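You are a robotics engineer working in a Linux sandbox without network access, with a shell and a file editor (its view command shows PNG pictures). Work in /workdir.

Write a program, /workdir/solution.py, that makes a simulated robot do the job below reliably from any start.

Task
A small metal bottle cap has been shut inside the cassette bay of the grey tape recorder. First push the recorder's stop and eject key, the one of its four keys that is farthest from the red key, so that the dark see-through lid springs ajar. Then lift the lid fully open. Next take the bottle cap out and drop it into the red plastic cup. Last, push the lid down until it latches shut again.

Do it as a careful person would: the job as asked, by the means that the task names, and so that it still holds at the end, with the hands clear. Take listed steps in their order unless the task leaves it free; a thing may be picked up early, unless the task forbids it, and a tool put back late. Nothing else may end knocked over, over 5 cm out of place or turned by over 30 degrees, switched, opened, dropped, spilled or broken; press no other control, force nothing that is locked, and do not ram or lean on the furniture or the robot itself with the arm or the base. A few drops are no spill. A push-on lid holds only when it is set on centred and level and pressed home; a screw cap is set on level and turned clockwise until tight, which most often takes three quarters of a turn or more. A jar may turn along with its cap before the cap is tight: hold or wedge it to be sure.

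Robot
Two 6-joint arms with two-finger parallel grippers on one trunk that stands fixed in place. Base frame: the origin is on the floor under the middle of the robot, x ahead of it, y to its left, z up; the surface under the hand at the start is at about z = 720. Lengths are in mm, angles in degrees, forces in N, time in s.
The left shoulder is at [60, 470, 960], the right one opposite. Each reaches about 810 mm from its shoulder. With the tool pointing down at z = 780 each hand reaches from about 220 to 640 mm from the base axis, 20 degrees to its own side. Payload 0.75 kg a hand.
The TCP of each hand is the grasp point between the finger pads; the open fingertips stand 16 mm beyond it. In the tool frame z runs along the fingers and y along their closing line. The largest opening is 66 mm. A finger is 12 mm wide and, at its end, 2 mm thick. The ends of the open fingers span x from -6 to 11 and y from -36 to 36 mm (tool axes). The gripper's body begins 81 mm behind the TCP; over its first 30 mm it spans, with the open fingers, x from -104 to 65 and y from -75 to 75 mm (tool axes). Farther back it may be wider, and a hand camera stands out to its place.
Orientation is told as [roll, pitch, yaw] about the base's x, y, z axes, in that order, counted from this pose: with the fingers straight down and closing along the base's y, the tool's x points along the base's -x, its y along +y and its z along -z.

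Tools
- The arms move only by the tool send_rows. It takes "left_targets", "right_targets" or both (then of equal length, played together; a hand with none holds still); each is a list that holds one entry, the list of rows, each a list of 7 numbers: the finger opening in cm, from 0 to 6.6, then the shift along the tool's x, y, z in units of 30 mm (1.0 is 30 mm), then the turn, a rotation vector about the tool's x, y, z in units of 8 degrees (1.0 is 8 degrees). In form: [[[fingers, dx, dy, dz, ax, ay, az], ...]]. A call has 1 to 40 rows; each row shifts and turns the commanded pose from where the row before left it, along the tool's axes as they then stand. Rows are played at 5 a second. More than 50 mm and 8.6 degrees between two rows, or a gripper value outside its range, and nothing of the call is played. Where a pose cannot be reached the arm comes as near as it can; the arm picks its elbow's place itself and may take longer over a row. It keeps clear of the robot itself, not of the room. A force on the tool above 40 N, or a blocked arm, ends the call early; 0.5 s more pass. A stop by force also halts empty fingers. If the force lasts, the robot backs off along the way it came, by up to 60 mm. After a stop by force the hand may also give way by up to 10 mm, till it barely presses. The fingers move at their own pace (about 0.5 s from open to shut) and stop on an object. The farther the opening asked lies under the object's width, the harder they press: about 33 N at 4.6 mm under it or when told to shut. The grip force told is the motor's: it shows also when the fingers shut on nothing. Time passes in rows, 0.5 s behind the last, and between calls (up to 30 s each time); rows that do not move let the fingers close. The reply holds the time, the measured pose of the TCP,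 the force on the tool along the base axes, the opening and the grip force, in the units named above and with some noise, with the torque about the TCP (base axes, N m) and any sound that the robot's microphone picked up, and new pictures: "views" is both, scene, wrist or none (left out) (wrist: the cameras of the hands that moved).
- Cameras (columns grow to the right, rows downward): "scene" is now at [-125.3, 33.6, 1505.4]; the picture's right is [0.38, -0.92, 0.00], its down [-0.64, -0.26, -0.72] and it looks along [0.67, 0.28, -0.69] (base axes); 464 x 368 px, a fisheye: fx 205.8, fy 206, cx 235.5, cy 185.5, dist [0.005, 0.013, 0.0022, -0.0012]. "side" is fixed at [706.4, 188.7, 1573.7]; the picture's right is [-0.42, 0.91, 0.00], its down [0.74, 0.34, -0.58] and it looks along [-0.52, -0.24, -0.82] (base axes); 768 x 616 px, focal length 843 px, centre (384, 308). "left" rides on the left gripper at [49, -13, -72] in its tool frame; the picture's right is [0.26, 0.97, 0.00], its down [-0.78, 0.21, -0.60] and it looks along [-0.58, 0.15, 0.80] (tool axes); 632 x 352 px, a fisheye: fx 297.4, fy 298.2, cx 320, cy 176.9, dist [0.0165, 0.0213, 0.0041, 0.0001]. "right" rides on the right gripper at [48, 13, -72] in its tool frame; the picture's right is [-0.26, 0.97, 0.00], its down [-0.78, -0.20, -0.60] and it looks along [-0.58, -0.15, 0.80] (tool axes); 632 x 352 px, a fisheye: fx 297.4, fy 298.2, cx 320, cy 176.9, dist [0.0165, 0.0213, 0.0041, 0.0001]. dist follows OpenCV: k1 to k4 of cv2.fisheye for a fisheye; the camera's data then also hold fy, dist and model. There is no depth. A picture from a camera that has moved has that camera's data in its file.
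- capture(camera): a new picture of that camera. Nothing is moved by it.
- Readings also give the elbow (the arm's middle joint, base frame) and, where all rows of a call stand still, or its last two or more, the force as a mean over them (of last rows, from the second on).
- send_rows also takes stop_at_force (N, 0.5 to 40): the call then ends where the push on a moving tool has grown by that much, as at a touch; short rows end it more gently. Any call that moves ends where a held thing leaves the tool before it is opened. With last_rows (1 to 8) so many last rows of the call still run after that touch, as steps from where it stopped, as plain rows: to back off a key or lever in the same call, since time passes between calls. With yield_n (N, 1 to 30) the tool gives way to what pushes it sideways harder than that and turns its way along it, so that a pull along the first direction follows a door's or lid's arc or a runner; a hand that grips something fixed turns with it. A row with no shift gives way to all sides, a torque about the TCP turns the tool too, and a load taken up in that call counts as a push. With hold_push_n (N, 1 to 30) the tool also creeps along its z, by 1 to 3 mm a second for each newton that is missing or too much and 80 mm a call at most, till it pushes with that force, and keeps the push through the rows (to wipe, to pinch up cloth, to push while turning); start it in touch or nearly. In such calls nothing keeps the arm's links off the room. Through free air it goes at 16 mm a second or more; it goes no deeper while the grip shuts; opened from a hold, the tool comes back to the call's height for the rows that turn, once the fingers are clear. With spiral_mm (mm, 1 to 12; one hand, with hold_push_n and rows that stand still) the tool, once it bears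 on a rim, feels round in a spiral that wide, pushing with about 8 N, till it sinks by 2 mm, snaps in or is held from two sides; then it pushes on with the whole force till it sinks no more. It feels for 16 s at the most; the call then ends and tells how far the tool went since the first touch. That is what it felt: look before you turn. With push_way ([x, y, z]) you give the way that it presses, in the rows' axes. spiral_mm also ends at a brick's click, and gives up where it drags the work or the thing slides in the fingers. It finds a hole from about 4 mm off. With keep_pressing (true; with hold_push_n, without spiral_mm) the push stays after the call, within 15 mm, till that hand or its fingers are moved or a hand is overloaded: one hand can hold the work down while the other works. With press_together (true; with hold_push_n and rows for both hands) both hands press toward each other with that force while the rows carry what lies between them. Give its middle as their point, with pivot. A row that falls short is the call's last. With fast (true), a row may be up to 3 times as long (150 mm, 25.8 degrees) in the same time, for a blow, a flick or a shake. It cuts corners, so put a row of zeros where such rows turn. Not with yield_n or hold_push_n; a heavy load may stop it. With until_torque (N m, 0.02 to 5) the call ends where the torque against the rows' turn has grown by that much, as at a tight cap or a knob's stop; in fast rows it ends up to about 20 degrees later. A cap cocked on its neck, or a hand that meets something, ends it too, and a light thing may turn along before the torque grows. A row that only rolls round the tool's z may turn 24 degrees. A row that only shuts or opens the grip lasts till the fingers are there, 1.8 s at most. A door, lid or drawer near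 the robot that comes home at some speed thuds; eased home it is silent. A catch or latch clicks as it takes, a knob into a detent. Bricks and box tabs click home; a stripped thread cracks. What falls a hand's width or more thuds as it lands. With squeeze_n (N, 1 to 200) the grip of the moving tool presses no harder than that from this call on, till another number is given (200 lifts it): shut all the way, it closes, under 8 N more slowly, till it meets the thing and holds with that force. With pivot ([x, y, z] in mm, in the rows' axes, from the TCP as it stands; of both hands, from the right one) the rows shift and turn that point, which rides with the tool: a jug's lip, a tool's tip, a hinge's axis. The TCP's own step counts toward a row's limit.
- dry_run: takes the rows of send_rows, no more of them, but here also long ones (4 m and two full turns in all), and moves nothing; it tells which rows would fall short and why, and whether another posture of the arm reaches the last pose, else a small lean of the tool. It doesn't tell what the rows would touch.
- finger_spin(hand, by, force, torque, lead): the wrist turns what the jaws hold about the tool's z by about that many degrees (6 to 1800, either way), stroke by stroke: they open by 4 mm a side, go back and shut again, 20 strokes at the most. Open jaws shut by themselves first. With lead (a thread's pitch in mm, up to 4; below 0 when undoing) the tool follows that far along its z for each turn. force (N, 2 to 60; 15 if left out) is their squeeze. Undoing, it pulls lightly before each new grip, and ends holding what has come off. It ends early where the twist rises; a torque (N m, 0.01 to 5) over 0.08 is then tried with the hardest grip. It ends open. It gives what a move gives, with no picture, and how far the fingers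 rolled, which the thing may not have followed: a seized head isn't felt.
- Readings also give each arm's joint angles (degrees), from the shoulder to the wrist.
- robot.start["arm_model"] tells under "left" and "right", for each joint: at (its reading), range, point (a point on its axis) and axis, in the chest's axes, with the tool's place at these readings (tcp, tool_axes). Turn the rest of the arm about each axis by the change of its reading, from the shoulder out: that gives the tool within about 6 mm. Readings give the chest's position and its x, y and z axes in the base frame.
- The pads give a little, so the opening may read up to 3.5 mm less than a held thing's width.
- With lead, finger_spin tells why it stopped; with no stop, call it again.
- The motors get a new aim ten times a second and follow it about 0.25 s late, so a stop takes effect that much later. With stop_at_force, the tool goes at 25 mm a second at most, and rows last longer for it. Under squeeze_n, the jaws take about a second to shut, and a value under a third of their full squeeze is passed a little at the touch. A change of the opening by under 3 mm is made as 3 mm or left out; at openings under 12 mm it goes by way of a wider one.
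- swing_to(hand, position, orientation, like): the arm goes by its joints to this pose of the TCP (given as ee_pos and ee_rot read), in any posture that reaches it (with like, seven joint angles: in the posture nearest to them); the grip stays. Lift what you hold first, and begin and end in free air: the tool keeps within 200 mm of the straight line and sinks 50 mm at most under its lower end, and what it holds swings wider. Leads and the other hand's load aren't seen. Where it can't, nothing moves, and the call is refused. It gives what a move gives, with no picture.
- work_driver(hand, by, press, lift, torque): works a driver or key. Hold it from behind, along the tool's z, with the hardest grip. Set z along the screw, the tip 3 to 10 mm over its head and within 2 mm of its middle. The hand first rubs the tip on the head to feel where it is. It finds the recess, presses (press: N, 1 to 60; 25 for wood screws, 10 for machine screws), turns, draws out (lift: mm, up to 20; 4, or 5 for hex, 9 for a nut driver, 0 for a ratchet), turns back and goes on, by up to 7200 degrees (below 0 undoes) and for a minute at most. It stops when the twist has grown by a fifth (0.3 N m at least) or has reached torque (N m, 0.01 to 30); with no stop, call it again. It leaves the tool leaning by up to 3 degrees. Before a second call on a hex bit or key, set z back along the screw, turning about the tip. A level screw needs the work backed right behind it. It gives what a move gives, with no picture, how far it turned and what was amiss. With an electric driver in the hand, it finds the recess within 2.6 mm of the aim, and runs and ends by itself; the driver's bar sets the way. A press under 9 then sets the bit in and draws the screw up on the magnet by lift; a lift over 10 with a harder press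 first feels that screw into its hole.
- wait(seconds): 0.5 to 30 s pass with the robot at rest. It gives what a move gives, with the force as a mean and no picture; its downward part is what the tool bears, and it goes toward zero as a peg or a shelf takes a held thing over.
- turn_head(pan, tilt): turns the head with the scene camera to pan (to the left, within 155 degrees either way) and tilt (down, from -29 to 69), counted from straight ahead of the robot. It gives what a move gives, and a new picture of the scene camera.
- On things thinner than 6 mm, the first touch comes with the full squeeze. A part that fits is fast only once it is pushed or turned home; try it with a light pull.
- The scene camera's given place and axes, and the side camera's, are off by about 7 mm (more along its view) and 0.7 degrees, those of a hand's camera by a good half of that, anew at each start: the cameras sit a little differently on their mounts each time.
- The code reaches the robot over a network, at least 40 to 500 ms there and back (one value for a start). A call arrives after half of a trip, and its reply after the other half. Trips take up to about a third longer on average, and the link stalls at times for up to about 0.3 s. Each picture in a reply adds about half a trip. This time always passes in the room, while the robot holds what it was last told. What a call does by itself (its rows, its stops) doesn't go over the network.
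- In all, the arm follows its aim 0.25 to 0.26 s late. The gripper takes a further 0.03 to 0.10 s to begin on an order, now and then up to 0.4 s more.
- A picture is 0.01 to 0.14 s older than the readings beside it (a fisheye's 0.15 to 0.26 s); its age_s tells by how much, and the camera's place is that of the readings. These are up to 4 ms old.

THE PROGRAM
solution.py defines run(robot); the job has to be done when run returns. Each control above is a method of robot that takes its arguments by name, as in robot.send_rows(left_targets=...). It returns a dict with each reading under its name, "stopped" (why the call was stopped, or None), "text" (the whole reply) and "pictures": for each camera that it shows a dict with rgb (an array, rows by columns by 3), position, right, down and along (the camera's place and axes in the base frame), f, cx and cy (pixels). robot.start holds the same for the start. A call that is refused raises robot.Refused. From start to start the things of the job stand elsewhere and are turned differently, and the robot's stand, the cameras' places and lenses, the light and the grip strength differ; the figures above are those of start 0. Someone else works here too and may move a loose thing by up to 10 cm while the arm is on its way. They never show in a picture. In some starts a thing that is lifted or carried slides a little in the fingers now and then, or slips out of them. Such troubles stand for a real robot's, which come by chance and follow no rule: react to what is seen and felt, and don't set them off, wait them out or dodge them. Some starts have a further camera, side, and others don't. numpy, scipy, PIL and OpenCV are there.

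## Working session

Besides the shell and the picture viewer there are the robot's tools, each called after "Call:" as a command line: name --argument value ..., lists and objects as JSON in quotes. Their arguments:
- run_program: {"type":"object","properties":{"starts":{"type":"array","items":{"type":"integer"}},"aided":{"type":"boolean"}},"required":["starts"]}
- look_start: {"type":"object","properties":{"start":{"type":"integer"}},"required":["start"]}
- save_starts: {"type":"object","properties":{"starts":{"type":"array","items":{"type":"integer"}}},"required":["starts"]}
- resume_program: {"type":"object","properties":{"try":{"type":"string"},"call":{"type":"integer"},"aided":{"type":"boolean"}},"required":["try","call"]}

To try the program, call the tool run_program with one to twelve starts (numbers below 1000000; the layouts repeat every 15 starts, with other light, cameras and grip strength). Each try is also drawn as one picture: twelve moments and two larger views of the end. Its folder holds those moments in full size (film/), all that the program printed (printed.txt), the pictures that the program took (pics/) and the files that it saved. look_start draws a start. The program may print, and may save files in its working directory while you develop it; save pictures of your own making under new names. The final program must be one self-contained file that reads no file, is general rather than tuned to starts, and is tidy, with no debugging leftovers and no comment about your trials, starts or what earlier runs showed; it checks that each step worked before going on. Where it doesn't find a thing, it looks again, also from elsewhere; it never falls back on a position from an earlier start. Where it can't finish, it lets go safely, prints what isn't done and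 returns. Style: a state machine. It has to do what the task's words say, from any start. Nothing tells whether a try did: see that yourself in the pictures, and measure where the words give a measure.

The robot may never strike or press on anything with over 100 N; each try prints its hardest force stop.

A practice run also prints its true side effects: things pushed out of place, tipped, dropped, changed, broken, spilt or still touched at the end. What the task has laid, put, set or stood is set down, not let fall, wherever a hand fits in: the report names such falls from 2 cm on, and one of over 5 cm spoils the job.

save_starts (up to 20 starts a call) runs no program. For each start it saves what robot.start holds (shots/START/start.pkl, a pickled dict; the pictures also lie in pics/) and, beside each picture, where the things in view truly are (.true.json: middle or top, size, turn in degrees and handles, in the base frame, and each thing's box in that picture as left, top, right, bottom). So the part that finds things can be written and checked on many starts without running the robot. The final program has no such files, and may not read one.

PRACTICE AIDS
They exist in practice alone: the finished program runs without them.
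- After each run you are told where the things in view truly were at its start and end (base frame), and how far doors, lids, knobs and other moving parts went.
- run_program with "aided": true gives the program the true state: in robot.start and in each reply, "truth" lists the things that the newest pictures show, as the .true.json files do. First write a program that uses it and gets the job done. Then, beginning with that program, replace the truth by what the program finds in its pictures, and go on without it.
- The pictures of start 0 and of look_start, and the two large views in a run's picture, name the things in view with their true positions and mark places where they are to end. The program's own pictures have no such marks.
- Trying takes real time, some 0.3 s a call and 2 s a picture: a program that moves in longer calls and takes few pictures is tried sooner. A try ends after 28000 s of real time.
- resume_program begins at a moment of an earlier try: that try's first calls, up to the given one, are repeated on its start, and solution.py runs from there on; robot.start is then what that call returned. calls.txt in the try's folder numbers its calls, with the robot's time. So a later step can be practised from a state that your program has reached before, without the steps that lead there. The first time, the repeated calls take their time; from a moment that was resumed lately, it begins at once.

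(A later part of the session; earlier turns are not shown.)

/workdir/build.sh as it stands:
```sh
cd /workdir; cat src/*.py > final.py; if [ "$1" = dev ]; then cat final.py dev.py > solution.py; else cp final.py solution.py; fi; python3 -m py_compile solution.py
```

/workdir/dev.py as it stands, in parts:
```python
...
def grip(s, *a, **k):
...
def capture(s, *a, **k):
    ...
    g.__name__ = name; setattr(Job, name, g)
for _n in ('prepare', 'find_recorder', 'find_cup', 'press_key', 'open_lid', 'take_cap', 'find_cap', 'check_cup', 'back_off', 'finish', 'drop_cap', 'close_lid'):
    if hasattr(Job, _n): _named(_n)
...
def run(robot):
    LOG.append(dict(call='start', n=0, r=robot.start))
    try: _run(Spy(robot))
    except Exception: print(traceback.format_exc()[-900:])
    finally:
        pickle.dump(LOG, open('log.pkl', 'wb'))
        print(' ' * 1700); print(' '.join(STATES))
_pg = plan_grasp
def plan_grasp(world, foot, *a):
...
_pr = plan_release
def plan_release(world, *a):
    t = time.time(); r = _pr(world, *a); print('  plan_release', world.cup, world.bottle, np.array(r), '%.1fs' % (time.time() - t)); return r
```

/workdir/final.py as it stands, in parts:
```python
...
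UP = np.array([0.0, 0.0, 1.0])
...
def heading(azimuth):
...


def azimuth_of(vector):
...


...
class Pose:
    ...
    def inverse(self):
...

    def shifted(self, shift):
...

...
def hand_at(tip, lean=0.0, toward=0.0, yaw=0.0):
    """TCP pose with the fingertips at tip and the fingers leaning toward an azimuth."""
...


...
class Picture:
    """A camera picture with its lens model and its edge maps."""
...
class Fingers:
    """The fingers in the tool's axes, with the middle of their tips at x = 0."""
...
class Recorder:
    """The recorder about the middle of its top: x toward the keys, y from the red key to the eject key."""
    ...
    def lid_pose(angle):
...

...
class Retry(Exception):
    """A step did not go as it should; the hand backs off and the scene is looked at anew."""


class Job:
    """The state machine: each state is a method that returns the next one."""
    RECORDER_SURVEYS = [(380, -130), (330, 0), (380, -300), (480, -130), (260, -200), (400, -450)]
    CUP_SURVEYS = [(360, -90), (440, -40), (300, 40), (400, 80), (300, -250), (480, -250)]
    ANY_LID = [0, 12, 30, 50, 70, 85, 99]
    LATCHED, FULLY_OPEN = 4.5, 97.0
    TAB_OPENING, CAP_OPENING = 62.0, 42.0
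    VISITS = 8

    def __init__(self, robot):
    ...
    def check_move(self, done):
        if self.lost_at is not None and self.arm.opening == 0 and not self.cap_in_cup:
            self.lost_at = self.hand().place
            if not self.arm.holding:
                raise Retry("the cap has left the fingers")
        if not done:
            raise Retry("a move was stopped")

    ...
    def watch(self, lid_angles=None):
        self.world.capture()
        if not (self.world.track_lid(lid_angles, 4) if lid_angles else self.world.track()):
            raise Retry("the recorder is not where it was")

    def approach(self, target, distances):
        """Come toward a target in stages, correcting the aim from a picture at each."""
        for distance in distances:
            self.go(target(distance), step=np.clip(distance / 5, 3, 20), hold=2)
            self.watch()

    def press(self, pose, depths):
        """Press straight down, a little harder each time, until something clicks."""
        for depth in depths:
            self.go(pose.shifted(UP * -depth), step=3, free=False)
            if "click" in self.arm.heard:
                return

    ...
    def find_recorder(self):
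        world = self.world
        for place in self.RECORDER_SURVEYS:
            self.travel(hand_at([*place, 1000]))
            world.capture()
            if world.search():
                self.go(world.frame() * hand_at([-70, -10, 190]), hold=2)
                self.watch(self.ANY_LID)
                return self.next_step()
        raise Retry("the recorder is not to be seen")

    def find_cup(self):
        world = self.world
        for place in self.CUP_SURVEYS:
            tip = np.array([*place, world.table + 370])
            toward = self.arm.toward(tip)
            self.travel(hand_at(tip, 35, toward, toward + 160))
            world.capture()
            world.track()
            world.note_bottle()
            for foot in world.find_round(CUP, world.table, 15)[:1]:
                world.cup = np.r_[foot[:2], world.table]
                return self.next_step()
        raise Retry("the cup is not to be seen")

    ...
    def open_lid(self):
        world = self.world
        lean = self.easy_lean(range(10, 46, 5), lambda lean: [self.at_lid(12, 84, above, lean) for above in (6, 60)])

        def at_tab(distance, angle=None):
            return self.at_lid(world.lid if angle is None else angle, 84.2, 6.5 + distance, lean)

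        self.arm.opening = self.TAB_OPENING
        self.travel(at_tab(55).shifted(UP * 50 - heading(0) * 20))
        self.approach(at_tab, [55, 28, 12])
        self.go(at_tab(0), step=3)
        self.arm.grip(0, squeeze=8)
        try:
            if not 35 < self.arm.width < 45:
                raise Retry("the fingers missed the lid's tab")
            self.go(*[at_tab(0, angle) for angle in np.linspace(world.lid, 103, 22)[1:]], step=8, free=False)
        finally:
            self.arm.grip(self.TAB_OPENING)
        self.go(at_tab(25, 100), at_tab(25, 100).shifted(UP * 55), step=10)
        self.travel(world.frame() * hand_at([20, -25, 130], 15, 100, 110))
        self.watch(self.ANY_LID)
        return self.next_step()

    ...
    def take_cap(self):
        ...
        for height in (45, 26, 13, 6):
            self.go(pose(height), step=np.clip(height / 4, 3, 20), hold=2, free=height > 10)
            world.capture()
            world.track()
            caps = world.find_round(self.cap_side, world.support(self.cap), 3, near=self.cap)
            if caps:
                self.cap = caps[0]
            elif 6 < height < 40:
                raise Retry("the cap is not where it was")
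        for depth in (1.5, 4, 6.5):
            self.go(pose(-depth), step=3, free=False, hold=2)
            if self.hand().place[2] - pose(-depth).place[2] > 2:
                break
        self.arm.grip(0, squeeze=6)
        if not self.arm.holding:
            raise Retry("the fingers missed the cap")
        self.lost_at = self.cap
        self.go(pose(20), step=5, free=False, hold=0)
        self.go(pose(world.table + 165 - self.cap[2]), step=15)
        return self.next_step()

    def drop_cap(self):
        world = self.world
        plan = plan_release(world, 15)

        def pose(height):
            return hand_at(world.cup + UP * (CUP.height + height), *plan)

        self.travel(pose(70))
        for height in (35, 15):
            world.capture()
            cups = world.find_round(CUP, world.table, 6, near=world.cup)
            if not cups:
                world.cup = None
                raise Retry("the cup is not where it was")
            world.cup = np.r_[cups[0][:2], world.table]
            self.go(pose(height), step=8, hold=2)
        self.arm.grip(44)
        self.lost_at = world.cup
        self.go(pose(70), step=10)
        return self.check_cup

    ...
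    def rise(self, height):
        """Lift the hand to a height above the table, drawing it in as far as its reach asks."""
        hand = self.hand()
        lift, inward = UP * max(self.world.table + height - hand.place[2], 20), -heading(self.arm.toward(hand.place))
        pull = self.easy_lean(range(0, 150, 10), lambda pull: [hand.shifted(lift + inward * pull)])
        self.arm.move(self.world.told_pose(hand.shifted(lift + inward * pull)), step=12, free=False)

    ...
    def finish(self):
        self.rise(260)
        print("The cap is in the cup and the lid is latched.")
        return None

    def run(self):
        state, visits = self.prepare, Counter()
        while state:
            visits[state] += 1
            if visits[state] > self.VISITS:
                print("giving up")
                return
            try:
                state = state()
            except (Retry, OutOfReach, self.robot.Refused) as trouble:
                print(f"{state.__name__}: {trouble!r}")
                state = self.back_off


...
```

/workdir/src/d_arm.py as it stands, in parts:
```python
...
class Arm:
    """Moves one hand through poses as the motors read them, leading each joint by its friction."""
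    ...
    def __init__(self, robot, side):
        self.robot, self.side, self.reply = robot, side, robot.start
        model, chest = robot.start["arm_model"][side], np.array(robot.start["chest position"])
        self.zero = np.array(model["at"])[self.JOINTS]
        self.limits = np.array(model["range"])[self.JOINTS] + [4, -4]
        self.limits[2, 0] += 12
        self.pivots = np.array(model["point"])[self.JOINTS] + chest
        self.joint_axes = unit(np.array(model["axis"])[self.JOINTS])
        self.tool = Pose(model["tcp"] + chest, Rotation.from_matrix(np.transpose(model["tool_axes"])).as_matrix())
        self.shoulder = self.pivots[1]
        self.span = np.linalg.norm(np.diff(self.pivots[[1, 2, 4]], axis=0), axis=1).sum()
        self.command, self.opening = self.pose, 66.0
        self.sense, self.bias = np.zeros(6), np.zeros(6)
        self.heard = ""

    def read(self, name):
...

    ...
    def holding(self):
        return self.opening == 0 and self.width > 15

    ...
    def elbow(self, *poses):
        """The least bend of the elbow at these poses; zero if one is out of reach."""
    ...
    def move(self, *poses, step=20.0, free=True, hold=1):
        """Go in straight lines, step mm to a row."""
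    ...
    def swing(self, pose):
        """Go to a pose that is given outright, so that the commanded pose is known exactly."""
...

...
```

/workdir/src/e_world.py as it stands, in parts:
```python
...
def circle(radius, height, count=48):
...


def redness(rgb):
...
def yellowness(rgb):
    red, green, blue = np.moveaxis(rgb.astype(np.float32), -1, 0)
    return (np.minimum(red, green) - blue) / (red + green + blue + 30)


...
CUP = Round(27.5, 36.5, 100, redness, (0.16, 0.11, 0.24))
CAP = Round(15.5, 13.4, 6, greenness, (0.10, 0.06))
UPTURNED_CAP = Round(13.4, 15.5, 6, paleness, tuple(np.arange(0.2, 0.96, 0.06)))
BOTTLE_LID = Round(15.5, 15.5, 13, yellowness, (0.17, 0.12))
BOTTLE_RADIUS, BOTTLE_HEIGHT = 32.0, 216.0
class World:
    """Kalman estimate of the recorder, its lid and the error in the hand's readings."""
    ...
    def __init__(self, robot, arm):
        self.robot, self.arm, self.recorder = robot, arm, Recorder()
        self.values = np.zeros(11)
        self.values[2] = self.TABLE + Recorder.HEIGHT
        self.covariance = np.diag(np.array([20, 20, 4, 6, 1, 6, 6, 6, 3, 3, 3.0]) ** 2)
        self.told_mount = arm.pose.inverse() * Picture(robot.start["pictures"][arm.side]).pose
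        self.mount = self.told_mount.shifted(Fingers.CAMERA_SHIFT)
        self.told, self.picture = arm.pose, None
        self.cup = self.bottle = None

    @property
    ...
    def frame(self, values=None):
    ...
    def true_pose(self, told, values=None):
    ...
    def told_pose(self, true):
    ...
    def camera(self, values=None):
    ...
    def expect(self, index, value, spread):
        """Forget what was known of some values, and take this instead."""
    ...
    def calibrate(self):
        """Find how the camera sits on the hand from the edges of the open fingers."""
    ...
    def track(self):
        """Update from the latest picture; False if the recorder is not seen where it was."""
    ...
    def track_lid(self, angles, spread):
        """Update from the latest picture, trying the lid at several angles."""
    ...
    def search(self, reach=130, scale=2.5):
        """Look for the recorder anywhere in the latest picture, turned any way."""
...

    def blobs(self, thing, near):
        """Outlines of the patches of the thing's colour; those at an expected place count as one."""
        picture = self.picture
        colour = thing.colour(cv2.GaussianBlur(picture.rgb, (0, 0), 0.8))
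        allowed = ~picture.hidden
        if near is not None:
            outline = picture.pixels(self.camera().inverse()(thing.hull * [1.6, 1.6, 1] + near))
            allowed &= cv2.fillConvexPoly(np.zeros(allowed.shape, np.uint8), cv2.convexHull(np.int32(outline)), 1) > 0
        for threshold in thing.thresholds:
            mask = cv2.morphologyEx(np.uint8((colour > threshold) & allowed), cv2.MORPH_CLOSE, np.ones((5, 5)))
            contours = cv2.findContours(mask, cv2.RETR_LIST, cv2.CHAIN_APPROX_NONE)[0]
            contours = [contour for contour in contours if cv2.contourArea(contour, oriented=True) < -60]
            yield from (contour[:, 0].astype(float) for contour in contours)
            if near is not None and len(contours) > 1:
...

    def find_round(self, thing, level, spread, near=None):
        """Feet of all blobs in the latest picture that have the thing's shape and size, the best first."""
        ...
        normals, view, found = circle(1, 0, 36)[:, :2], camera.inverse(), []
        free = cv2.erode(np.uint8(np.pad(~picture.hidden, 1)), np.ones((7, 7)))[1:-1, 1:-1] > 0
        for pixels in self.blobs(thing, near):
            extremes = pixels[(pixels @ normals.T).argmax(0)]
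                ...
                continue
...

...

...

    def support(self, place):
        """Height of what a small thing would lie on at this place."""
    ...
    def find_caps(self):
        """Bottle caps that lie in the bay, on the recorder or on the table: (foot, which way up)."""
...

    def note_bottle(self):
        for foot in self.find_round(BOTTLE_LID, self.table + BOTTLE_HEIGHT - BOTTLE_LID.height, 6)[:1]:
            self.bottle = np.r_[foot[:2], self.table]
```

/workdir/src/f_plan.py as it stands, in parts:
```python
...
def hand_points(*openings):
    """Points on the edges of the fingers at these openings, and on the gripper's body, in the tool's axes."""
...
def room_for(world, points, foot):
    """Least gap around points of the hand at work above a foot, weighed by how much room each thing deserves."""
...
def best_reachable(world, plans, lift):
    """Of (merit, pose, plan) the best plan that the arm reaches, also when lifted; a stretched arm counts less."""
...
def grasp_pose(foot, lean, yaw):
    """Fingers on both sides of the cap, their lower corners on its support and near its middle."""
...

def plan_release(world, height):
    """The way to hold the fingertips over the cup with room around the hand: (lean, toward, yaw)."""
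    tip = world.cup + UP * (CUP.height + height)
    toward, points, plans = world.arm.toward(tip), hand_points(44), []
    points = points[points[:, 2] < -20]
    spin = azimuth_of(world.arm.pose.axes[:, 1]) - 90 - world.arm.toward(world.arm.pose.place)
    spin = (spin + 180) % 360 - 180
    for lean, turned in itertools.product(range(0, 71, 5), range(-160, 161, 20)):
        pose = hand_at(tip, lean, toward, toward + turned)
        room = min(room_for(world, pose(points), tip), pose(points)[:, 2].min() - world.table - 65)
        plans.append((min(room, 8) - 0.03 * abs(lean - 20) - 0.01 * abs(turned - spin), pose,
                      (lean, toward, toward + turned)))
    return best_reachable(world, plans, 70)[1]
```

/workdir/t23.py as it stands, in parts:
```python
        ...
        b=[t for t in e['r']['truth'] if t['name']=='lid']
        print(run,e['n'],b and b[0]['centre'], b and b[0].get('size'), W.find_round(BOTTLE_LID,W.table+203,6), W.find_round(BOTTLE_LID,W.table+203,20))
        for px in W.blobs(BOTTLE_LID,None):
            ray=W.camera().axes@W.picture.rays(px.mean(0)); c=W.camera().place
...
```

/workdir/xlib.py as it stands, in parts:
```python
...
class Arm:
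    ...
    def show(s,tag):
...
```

```bash
cd /workdir && python3 - <<'EOF'
import re
def sub(path, a, b, count=1):
    s=open(path).read(); assert a in s, (path,a); open(path,'w').write(s.replace(a,b,count))
E='src/e_world.py'
sub(E,'''    return (np.minimum(red, green) - blue) / (red + green + blue + 30)''','''    return (np.minimum(red, green) - blue) / 255''')
sub(E,'yellowness, (0.17, 0.12))','yellowness, (0.3, 0.22, 0.15))')
sub(E,'''        self.robot, self.arm, self.recorder = robot, arm, Recorder()
''','''        self.robot, self.recorder = robot, Recorder()
''')
sub(E,'''        self.told_mount = arm.pose.inverse() * Picture(robot.start["pictures"][arm.side]).pose
        self.mount = self.told_mount.shifted(Fingers.CAMERA_SHIFT)
        self.told, self.picture = arm.pose, None
        self.cup = self.bottle = None
''','''        self.cup = self.bottle = self.picture = None
        self.use(arm)

    def use(self, arm):
        """See through this arm's camera from now on; nothing is known yet of its error."""
        self.arm, self.told, self.told_mount = arm, arm.pose, arm.camera
        self.mount = self.told_mount.shifted(Fingers.CAMERA_SHIFT)
        self.expect(range(5, 11), 0, [6, 6, 6, 3, 3, 3])
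''')
a=open(E).read(); i=a.index('    def blobs('); j=a.index('    def find_round(')
a=a[:i]+'''    def region(self, points):
        """The part of the latest picture that the hull of these points covers and the fingers leave free."""
        outline = cv2.convexHull(np.int32(np.round(self.picture.pixels(self.camera().inverse()(points)))))
        return (cv2.fillConvexPoly(np.zeros(self.picture.hidden.shape, np.uint8), outline, 1) > 0) & ~self.picture.hidden

    def blobs(self, thing, allowed, together):
        """Outlines of the patches of the thing's colour, and if asked of all of them together."""
        colour = thing.colour(cv2.GaussianBlur(self.picture.rgb, (0, 0), 0.8))
        for threshold in thing.thresholds:
            mask = cv2.morphologyEx(np.uint8((colour > threshold) & allowed), cv2.MORPH_CLOSE, np.ones((5, 5)))
            contours = cv2.findContours(mask, cv2.RETR_LIST, cv2.CHAIN_APPROX_NONE)[0]
            contours = [contour for contour in contours if cv2.contourArea(contour, oriented=True) < -60]
            yield from (contour[:, 0].astype(float) for contour in contours)
            if together and len(contours) > 1:
                yield np.vstack(contours)[:, 0].astype(float)

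'''+a[j:]
open(E,'w').write(a)
sub(E,'''        free = cv2.erode(np.uint8(np.pad(~picture.hidden, 1)), np.ones((7, 7)))[1:-1, 1:-1] > 0
        for pixels in self.blobs(thing, near):''','''        allowed = ~picture.hidden if near is None else self.region(hull * [1.8, 1.8, 1] + near)
        free = cv2.erode(np.uint8(np.pad(allowed, 1)), np.ones((7, 7)))[1:-1, 1:-1] > 0
        for pixels in self.blobs(thing, allowed, near is not None):''')
a=open(E).read(); i=a.index('    def note_bottle(')
a=a[:i]+'''    def note_bottle(self):
        for foot in self.find_round(BOTTLE_LID, self.table + BOTTLE_HEIGHT - BOTTLE_LID.height, 8)[:1]:
            self.bottle = np.r_[foot[:2], self.table]

    def note_cup(self):
        """Update the cup's place from the latest picture; False if it is not seen."""
        feet = [] if self.cup is None else self.find_round(CUP, self.table, 6, near=self.cup)
        feet = feet or self.find_round(CUP, self.table, 15)
        self.cup = np.r_[feet[0][:2], self.table] if feet else None
        return bool(feet)

    def cup_filling(self):
        """Size of the largest patch inside the cup that is not red, as a share of a cap's size."""
        inside = self.region(self.cup + circle(CUP.top_radius - 6, CUP.height))
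        red = redness(cv2.GaussianBlur(self.picture.rgb, (0, 0), 1.2))
        patches = np.uint8(inside & (red < 0.35 * np.median(red[inside])))
        areas = cv2.connectedComponentsWithStats(patches)[2][1:, cv2.CC_STAT_AREA]
        cap = self.picture.pixels(self.camera().inverse()(self.cup + CAP.hull))
        return areas.max(initial=0) / cv2.contourArea(cv2.convexHull(np.float32(cap)))
'''
open(E,'w').write(a)

D='src/d_arm.py'
sub(D,'''        self.command, self.opening = self.pose, 66.0
''','''        self.camera = self.pose.inverse() * Picture(robot.start["pictures"][side]).pose
        self.mirror = np.array([1, 1 if side == "right" else -1, 1])
        self.command, self.opening = self.pose, 66.0
''')
sub(D,'''        return self.opening == 0 and self.width > 15''','''        return self.opening == 0 and self.width > 15 and "left the tool" not in str(self.reply.get("stopped"))''')

F='src/f_plan.py'
a=open(F).read(); i=a.index('def plan_release(')
a=a[:i]+'''def plan_release(world, height):
    """The way to hold the fingertips over the cup with room around the hand and the camera looking in."""
    tip = world.cup + UP * (CUP.height + height)
    toward, points, plans = world.arm.toward(tip), hand_points(66), []
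    points, start = points[points[:, 2] < -20], world.true_pose(world.arm.pose)
    spin = (azimuth_of(start.axes[:, 1]) - world.arm.toward(start.place) + 90) % 360 - 180
    for lean, turned in itertools.product(range(10, 66, 5), (-160, -140, -120, 120, 140, 160)):
        pose = hand_at(tip, lean, toward, toward + turned)
        room = min(room_for(world, pose(points), tip), pose(points)[:, 2].min() - world.table - 65)
        merit = min(room, 8) - 0.05 * abs(lean - 35) + 0.04 * abs(turned) - 0.005 * abs(turned - spin)
        plans.append((merit, pose, (lean, toward, toward + turned)))
    return best_reachable(world, plans, 55)[1]
'''
open(F,'w').write(a)
EOF
cat > src/g_job.py <<'EOF'


# ---------------------------------------------------------------- the job

class Retry(Exception):
    """A step did not go as it should; the hand backs off and the scene is looked at anew."""


class Job:
    """The state machine: each state is a method that returns the next one."""
    PARKED = np.array([330, -330, 1090])
    RECORDER_SURVEYS = [(380, -130), (330, 0), (380, -300), (480, -130), (260, -200), (400, -450)]
    TABLE_SURVEYS = [(360, -90), (440, -40), (300, 40), (400, 80), (540, -150), (330, -250), (520, -330)]
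    ANY_LID = [0, 12, 30, 50, 70, 85, 99]
    LATCHED, FULLY_OPEN = 4.5, 97.0
    TAB_OPENING, CAP_OPENING = 62.0, 42.0
    VISITS = 8

    def __init__(self, robot):
        self.robot, self.arm, self.idle = robot, Arm(robot, "left"), Arm(robot, "right")
        self.world = World(robot, self.arm)
        self.cap = self.cap_side = self.lost_at = None
        self.carrying = self.cap_in_cup = self.cap_missing = False
        self.failed_grasps, self.decoys = [], []

    # ---- moves and looks that the states share

    def hand(self):
        return self.world.true_pose(self.arm.pose)

    def check_move(self, done):
        if self.carrying:
            self.lost_at, self.carrying = self.hand().place, self.arm.holding
            if not self.carrying:
                raise Retry("the cap has left the fingers")
        if not done:
            raise Retry("a move was stopped")

    def go(self, *poses, **options):
        self.check_move(self.arm.move(*map(self.world.told_pose, poses), **options))

    def travel(self, pose):
        self.check_move(self.arm.travel(self.world.told_pose(pose)))

    def rise(self, height):
        """Lift the hand to a height above the table, drawing it in as far as its reach asks."""
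        hand = self.hand()
        lift, inward = UP * max(self.world.table + height - hand.place[2], 10), -heading(self.arm.toward(hand.place))
        pull = self.easiest(range(0, 150, 10), lambda pull: [hand.shifted(lift + inward * pull)])
        self.go(hand.shifted(lift + inward * pull), step=12, free=False)

    def watch(self, lid_angles=None):
        self.world.capture()
        if not (self.world.track_lid(lid_angles, 4) if lid_angles else self.world.track()):
            raise Retry("the recorder is not where it was")

    def approach(self, target, distances):
        """Come toward a target in stages, correcting the aim from a picture at each."""
        for distance in distances:
            self.go(target(distance), step=np.clip(distance / 5, 3, 20), hold=2)
            self.watch()

    def press(self, pose, depths):
        """Press straight down, a little harder each time, until something clicks."""
        for depth in depths:
            self.go(pose.shifted(UP * -depth), step=3, free=False)
            if "click" in self.arm.heard:
                return

    def easiest(self, choices, poses):
        """The first choice that stretches the arm in none of its poses, else the one that stretches it least."""
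        elbows = [min(self.arm.elbow(*map(self.world.told_pose, poses(choice))), Arm.EASY_ELBOW) for choice in choices]
        if max(elbows) == 0:
            raise OutOfReach
        return choices[int(np.argmax(elbows))]

    def survey(self, place, height=370):
        """Take a picture looking down from above a place, or from as near to it as the arm comes."""
        tip = np.array([*place[:2], self.world.table + height])
        toward = self.arm.toward(tip)

        def pose(pull):
            return hand_at(tip - heading(toward) * pull, 35 + pull / 15, toward, toward + 160 * self.arm.mirror[1])

        self.travel(pose(self.easiest(range(0, 400, 20), lambda pull: [pose(pull)])))
        self.world.capture()
        self.world.track()

    def look_into_bay(self):
        self.travel(self.world.frame() * hand_at([20, -25, 130], 15, 100, 110))
        self.watch(self.ANY_LID)

    def look_into_cup(self):
        """Whether the cap lies in the cup, seen from above the cup."""
        world = self.world
        for height in (70, 45):
            self.travel(hand_at(world.cup + UP * (CUP.height + height), *plan_release(world, 15)))
            world.capture()
            if not world.note_cup():
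                raise Retry("the cup is not where it was")
            if world.cup_filling() > 0.3:
                return True
        return False

    def spot_cap(self):
        for foot, side in self.world.find_caps():
            if all(np.linalg.norm(foot - decoy) > 25 for decoy in self.decoys):
                self.cap, self.cap_side = foot, side
                return True
        return False

    def at_lid(self, angle, radius, above, lean):
        point = Recorder.lid_pose(angle)([radius, 0, above])
        return self.world.frame() * hand_at(point, max(lean, 10 + 0.45 * angle))

    def next_step(self):
        world = self.world
        if self.cap_in_cup or self.cap_missing:
            step = self.close_lid if world.lid > self.LATCHED else self.finish
        elif world.cup is None:
            return self.find_cup
        elif self.carrying:
            return self.drop_cap
        elif world.lid > self.FULLY_OPEN:
            return self.find_cap
        else:
            step = self.open_lid if world.lid > self.LATCHED else self.press_key
        return step if self.arm.side == "right" else self.change_hands

    # ---- states

    def change_hands(self):
        self.arm.opening = 66
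        self.travel(hand_at(self.PARKED * self.arm.mirror))
        self.arm, self.idle = self.idle, self.arm
        self.world.use(self.arm)
        for place in self.RECORDER_SURVEYS:
            self.arm.swing(hand_at([*place, 1030] * self.arm.mirror))
            self.arm.grip(66)
            if self.world.calibrate():
                break
        return self.find_recorder if self.arm.side == "right" else self.next_step()

    def find_recorder(self):
        world = self.world
        for place in self.RECORDER_SURVEYS:
            self.travel(hand_at([*place, 1010]))
            world.capture()
            if world.search():
                self.go(world.frame() * hand_at([-70, -10, 190]), hold=2)
                self.watch(self.ANY_LID)
                return self.next_step()
        raise Retry("the recorder is not to be seen")

    def find_cup(self):
        for place in self.TABLE_SURVEYS:
            self.survey(place * self.arm.mirror[:2])
            self.world.note_bottle()
            if self.world.note_cup():
                return self.next_step()
        raise Retry("the cup is not to be seen")

    def press_key(self):
        world = self.world
        self.travel(world.frame() * hand_at([-40, 10, 150], 10, 30, 15))
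        self.watch()
        toward = self.arm.toward(world.frame()(Recorder.EJECT_KEY)) + 10

        def pose(distance, lean):
            tip = world.frame()(Recorder.EJECT_KEY) + UP * (2 + distance)
            return hand_at(tip + heading(toward) * (4 - 0.5 * max(distance - 15, 0)), lean, toward, toward)

        lean = self.easiest(range(24, 49, 4), lambda lean: [pose(-10, lean), pose(15, lean)])
        self.approach(lambda distance: pose(distance, lean), [75])
        self.arm.grip(0)
        self.approach(lambda distance: pose(distance, lean), [40, 15])
        self.press(pose(0, lean), (5, 9, 13, 17))
        self.go(pose(15, lean), pose(75, lean), step=10)
        self.arm.opening = self.TAB_OPENING
        self.go(world.frame() * hand_at([-10, 0, 130], 10), hold=2)
        self.watch([0, 12])
        return self.next_step()

    def open_lid(self):
        world = self.world
        lean = self.easiest(range(10, 46, 5), lambda lean: [self.at_lid(12, 84, above, lean) for above in (6, 60)])

        def at_tab(distance, angle=None):
            return self.at_lid(world.lid if angle is None else angle, 84.2, 6.5 + distance, lean)

        self.arm.opening = self.TAB_OPENING
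        self.travel(at_tab(55).shifted(UP * 50 - heading(0) * 20))
        self.approach(at_tab, [55, 28, 12])
        self.go(at_tab(0), step=3)
        self.arm.grip(0, squeeze=8)
        try:
            if not 35 < self.arm.width < 45:
                raise Retry("the fingers missed the lid's tab")
            self.go(*[at_tab(0, angle) for angle in np.linspace(world.lid, 103, 22)[1:]], step=8, free=False)
        finally:
            self.arm.grip(self.TAB_OPENING)
        self.go(at_tab(25, 100), at_tab(25, 100).shifted(UP * 55), step=10)
        self.look_into_bay()
        return self.next_step()

    def find_cap(self):
        world = self.world
        self.arm.opening = 66
        if self.arm.side == "right":
            self.look_into_bay()
            if self.spot_cap():
                return self.take_cap
        places = [] if self.lost_at is None else [self.lost_at]
        for place in places + [place * self.arm.mirror[:2] for place in self.TABLE_SURVEYS]:
            self.survey(place)
            if self.spot_cap():
                return self.take_cap
        if self.look_into_cup():
            self.cap_in_cup = True
        elif self.arm.side == "right":
            self.rise(300)
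            return self.change_hands
        else:
            self.cap_missing = True
        self.rise(300)
        return self.next_step()

    def take_cap(self):
        world = self.world
        try:
            plan = plan_grasp(world, self.cap, self.CAP_OPENING, self.failed_grasps)[1]
        except OutOfReach:
            return self.change_hands

        def pose(height):
            return grasp_pose(self.cap, *plan).shifted(UP * height - heading(self.arm.toward(self.cap)))

        self.arm.opening = self.CAP_OPENING
        self.travel(pose(world.table + 170 - self.cap[2]))
        for height in (45, 26, 13, 6):
            self.go(pose(height), step=np.clip(height / 4, 3, 20), hold=2, free=height > 10)
            world.capture()
            world.track()
            caps = world.find_round(self.cap_side, world.support(self.cap), 3, near=self.cap)
            if caps:
                self.cap = caps[0]
            elif 6 < height < 40:
                raise Retry("the cap is not where it was")
        for depth in (1.5, 4, 6.5):
            self.go(pose(-depth), step=3, free=False, hold=2)
            if self.hand().place[2] - pose(-depth).place[2] > 2:
                break
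        self.arm.grip(0, squeeze=6)
        self.lost_at, self.carrying = self.cap, self.arm.holding
        if not self.carrying:
            self.failed_grasps.append(plan)
            raise Retry("the fingers missed the cap")
        self.go(pose(20), step=5, free=False, hold=0)
        self.go(pose(world.table + 165 - self.cap[2]), step=15)
        return self.next_step()

    def drop_cap(self):
        world = self.world
        plan = plan_release(world, 15)

        def pose(height):
            return hand_at(world.cup + UP * (CUP.height + height), *plan)

        self.travel(pose(70))
        for height in (35, 15):
            aim = world.cup
            world.capture()
            if not world.note_cup():
                raise Retry("the cup is not where it was")
            if np.linalg.norm(world.cup - aim) > 35:
                return self.drop_cap
            self.go(pose(height), step=8, hold=2)
        self.arm.grip(50)
        self.carrying = False
        self.arm.opening = 66
        self.go(pose(70), step=10)
        return self.check_cup

    def check_cup(self):
        self.cap_in_cup = self.look_into_cup()
        self.rise(260)
        return self.next_step()

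    def close_lid(self):
        world = self.world
        self.arm.opening = 66
        self.travel(world.frame() * hand_at([-70, -10, 190]))
        self.watch(self.ANY_LID)
        lean = self.easiest(range(10, 46, 5), lambda lean: [self.at_lid(0, 68, above, lean) for above in (0, 60)])
        self.arm.opening = 0
        behind = self.at_lid(world.lid, 68, 30, lean)
        self.go(behind.shifted(UP * 70), behind, step=12)
        self.go(*[self.at_lid(angle, 68, 4, lean) for angle in np.linspace(world.lid, 12, 20)], step=8, free=False)
        self.press(self.at_lid(0, 68, 4, lean), (0, 5, 10, 15, 20, 26))
        self.go(self.at_lid(0, 68, 60, lean), step=10)
        self.arm.opening = 66
        self.go(world.frame() * hand_at([-10, 0, 130], 10), hold=3)
        self.watch([0, 12, 30])
        return self.next_step()

    def back_off(self):
        if not self.carrying:
            self.arm.grip(max(self.arm.opening, 30))
        self.rise(260)
        self.arm.swing(self.arm.pose)
        if self.carrying:
            return self.next_step()
        self.arm.opening = 66
        return self.find_recorder if self.arm.side == "right" else self.next_step()

    def finish(self):
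        self.rise(260)
        print("The cap is in the cup and the lid is latched." if self.cap_in_cup else "not done")
        return None

    def run(self):
        state, visits = self.change_hands, Counter()
        while state:
            visits[state] += 1
            if visits[state] > self.VISITS:
                print("giving up")
                return
            try:
                state = state()
            except (Retry, OutOfReach, self.robot.Refused) as trouble:
                print(f"{state.__name__}: {trouble!r}")
                state = self.back_off


def run(robot):
    Job(robot).run()
EOF
python3 - <<'EOF'
s=open('/workdir/dev.py').read()
s=s.replace("('prepare',","('change_hands',")
s+='''
_cf = World.cup_filling
def cup_filling(s):
    r = _cf(s); print('  cup filling %.2f' % r, s.cup); return r
World.cup_filling = cup_filling
'''
s=s.replace("print(' ' * 1700); print(' '.join(STATES))","print(' ' * 2500); print(' '.join(STATES))")
open('/workdir/dev.py','w').write(s)
s=open('/workdir/show.py').read()
open('/workdir/show.py','w').write(s)
EOF
sh build.sh dev; python3 t23.py 2>&1 | grep -v blob | head -3; sed -i 's/for px in W.blobs(BOTTLE_LID,None):/for px in []:/' t23.py; python3 t23.py
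```

```text
014_start1 10 [370.0, 170.0, 930.0] [32.0, 32.0, 13.0] [array([362.65, 135.84, 937.13]), array([361.96, 148.93, 925.  ]), array([361.53, 157.55, 917.38])] [array([362.86, 131.6 , 941.05]), array([361.3 , 162.28, 913.03]), array([362.06, 146.89, 926.88])]
Traceback (most recent call last):
  File "/workdir/t23.py", line 8, in <module>
014_start1 10 [370.0, 170.0, 930.0] [32.0, 32.0, 13.0] [array([362.65, 135.84, 937.13]), array([361.96, 148.93, 925.  ]), array([361.53, 157.55, 917.38])] [array([362.86, 131.6 , 941.05]), array([361.3 , 162.28, 913.03]), array([362.06, 146.89, 926.88])]
014_start1 54 [370.0, 170.0, 930.0] [32.0, 32.0, 13.0] [array([365.15, 143.05, 910.75]), array([365.83, 146.82, 909.47])] [array([365.18, 143.22, 910.67]), array([365.87, 147.02, 909.39])]
014_start1 56 [370.0, 170.0, 930.0] [32.0, 32.0, 13.0] [] []
014_start3 10 [370.0, 220.0, 930.0] [32.0, 32.0, 13.0] [array([381.48, 218.28, 917.32])] [array([381.58, 224.76, 912.34]), array([381.2 , 200.57, 930.88])]
014_start3 56 [370.0, 220.0, 930.0] [32.0, 32.0, 13.0] [] []
014_start3 58 [370.0, 220.0, 930.0] [32.0, 32.0, 13.0] [] []
```

```bash
cd /workdir && sed -i 's/BOTTLE_HEIGHT - BOTTLE_LID.height, 8)/BOTTLE_HEIGHT - BOTTLE_LID.height, 3)/' src/e_world.py && sed -i 's/W.table+203,6/W.table+203,3/' t23.py && python3 t23.py | cut -c1-200; sh build.sh dev
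```

```text
014_start1 10 [370.0, 170.0, 930.0] [32.0, 32.0, 13.0] [array([361.89, 150.34, 923.69]), array([361.71, 153.81, 920.82]), array([362.34, 142.57, 930.88])] [array([362.86, 131.6 , 941.05]), array([361.
014_start1 54 [370.0, 170.0, 930.0] [32.0, 32.0, 13.0] [] [array([365.18, 143.22, 910.67]), array([365.87, 147.02, 909.39])]
014_start1 56 [370.0, 170.0, 930.0] [32.0, 32.0, 13.0] [] []
014_start3 10 [370.0, 220.0, 930.0] [32.0, 32.0, 13.0] [array([381.42, 214.59, 920.16])] [array([381.58, 224.76, 912.34]), array([381.2 , 200.57, 930.88])]
014_start3 56 [370.0, 220.0, 930.0] [32.0, 32.0, 13.0] [] []
014_start3 58 [370.0, 220.0, 930.0] [32.0, 32.0, 13.0] [] []
```

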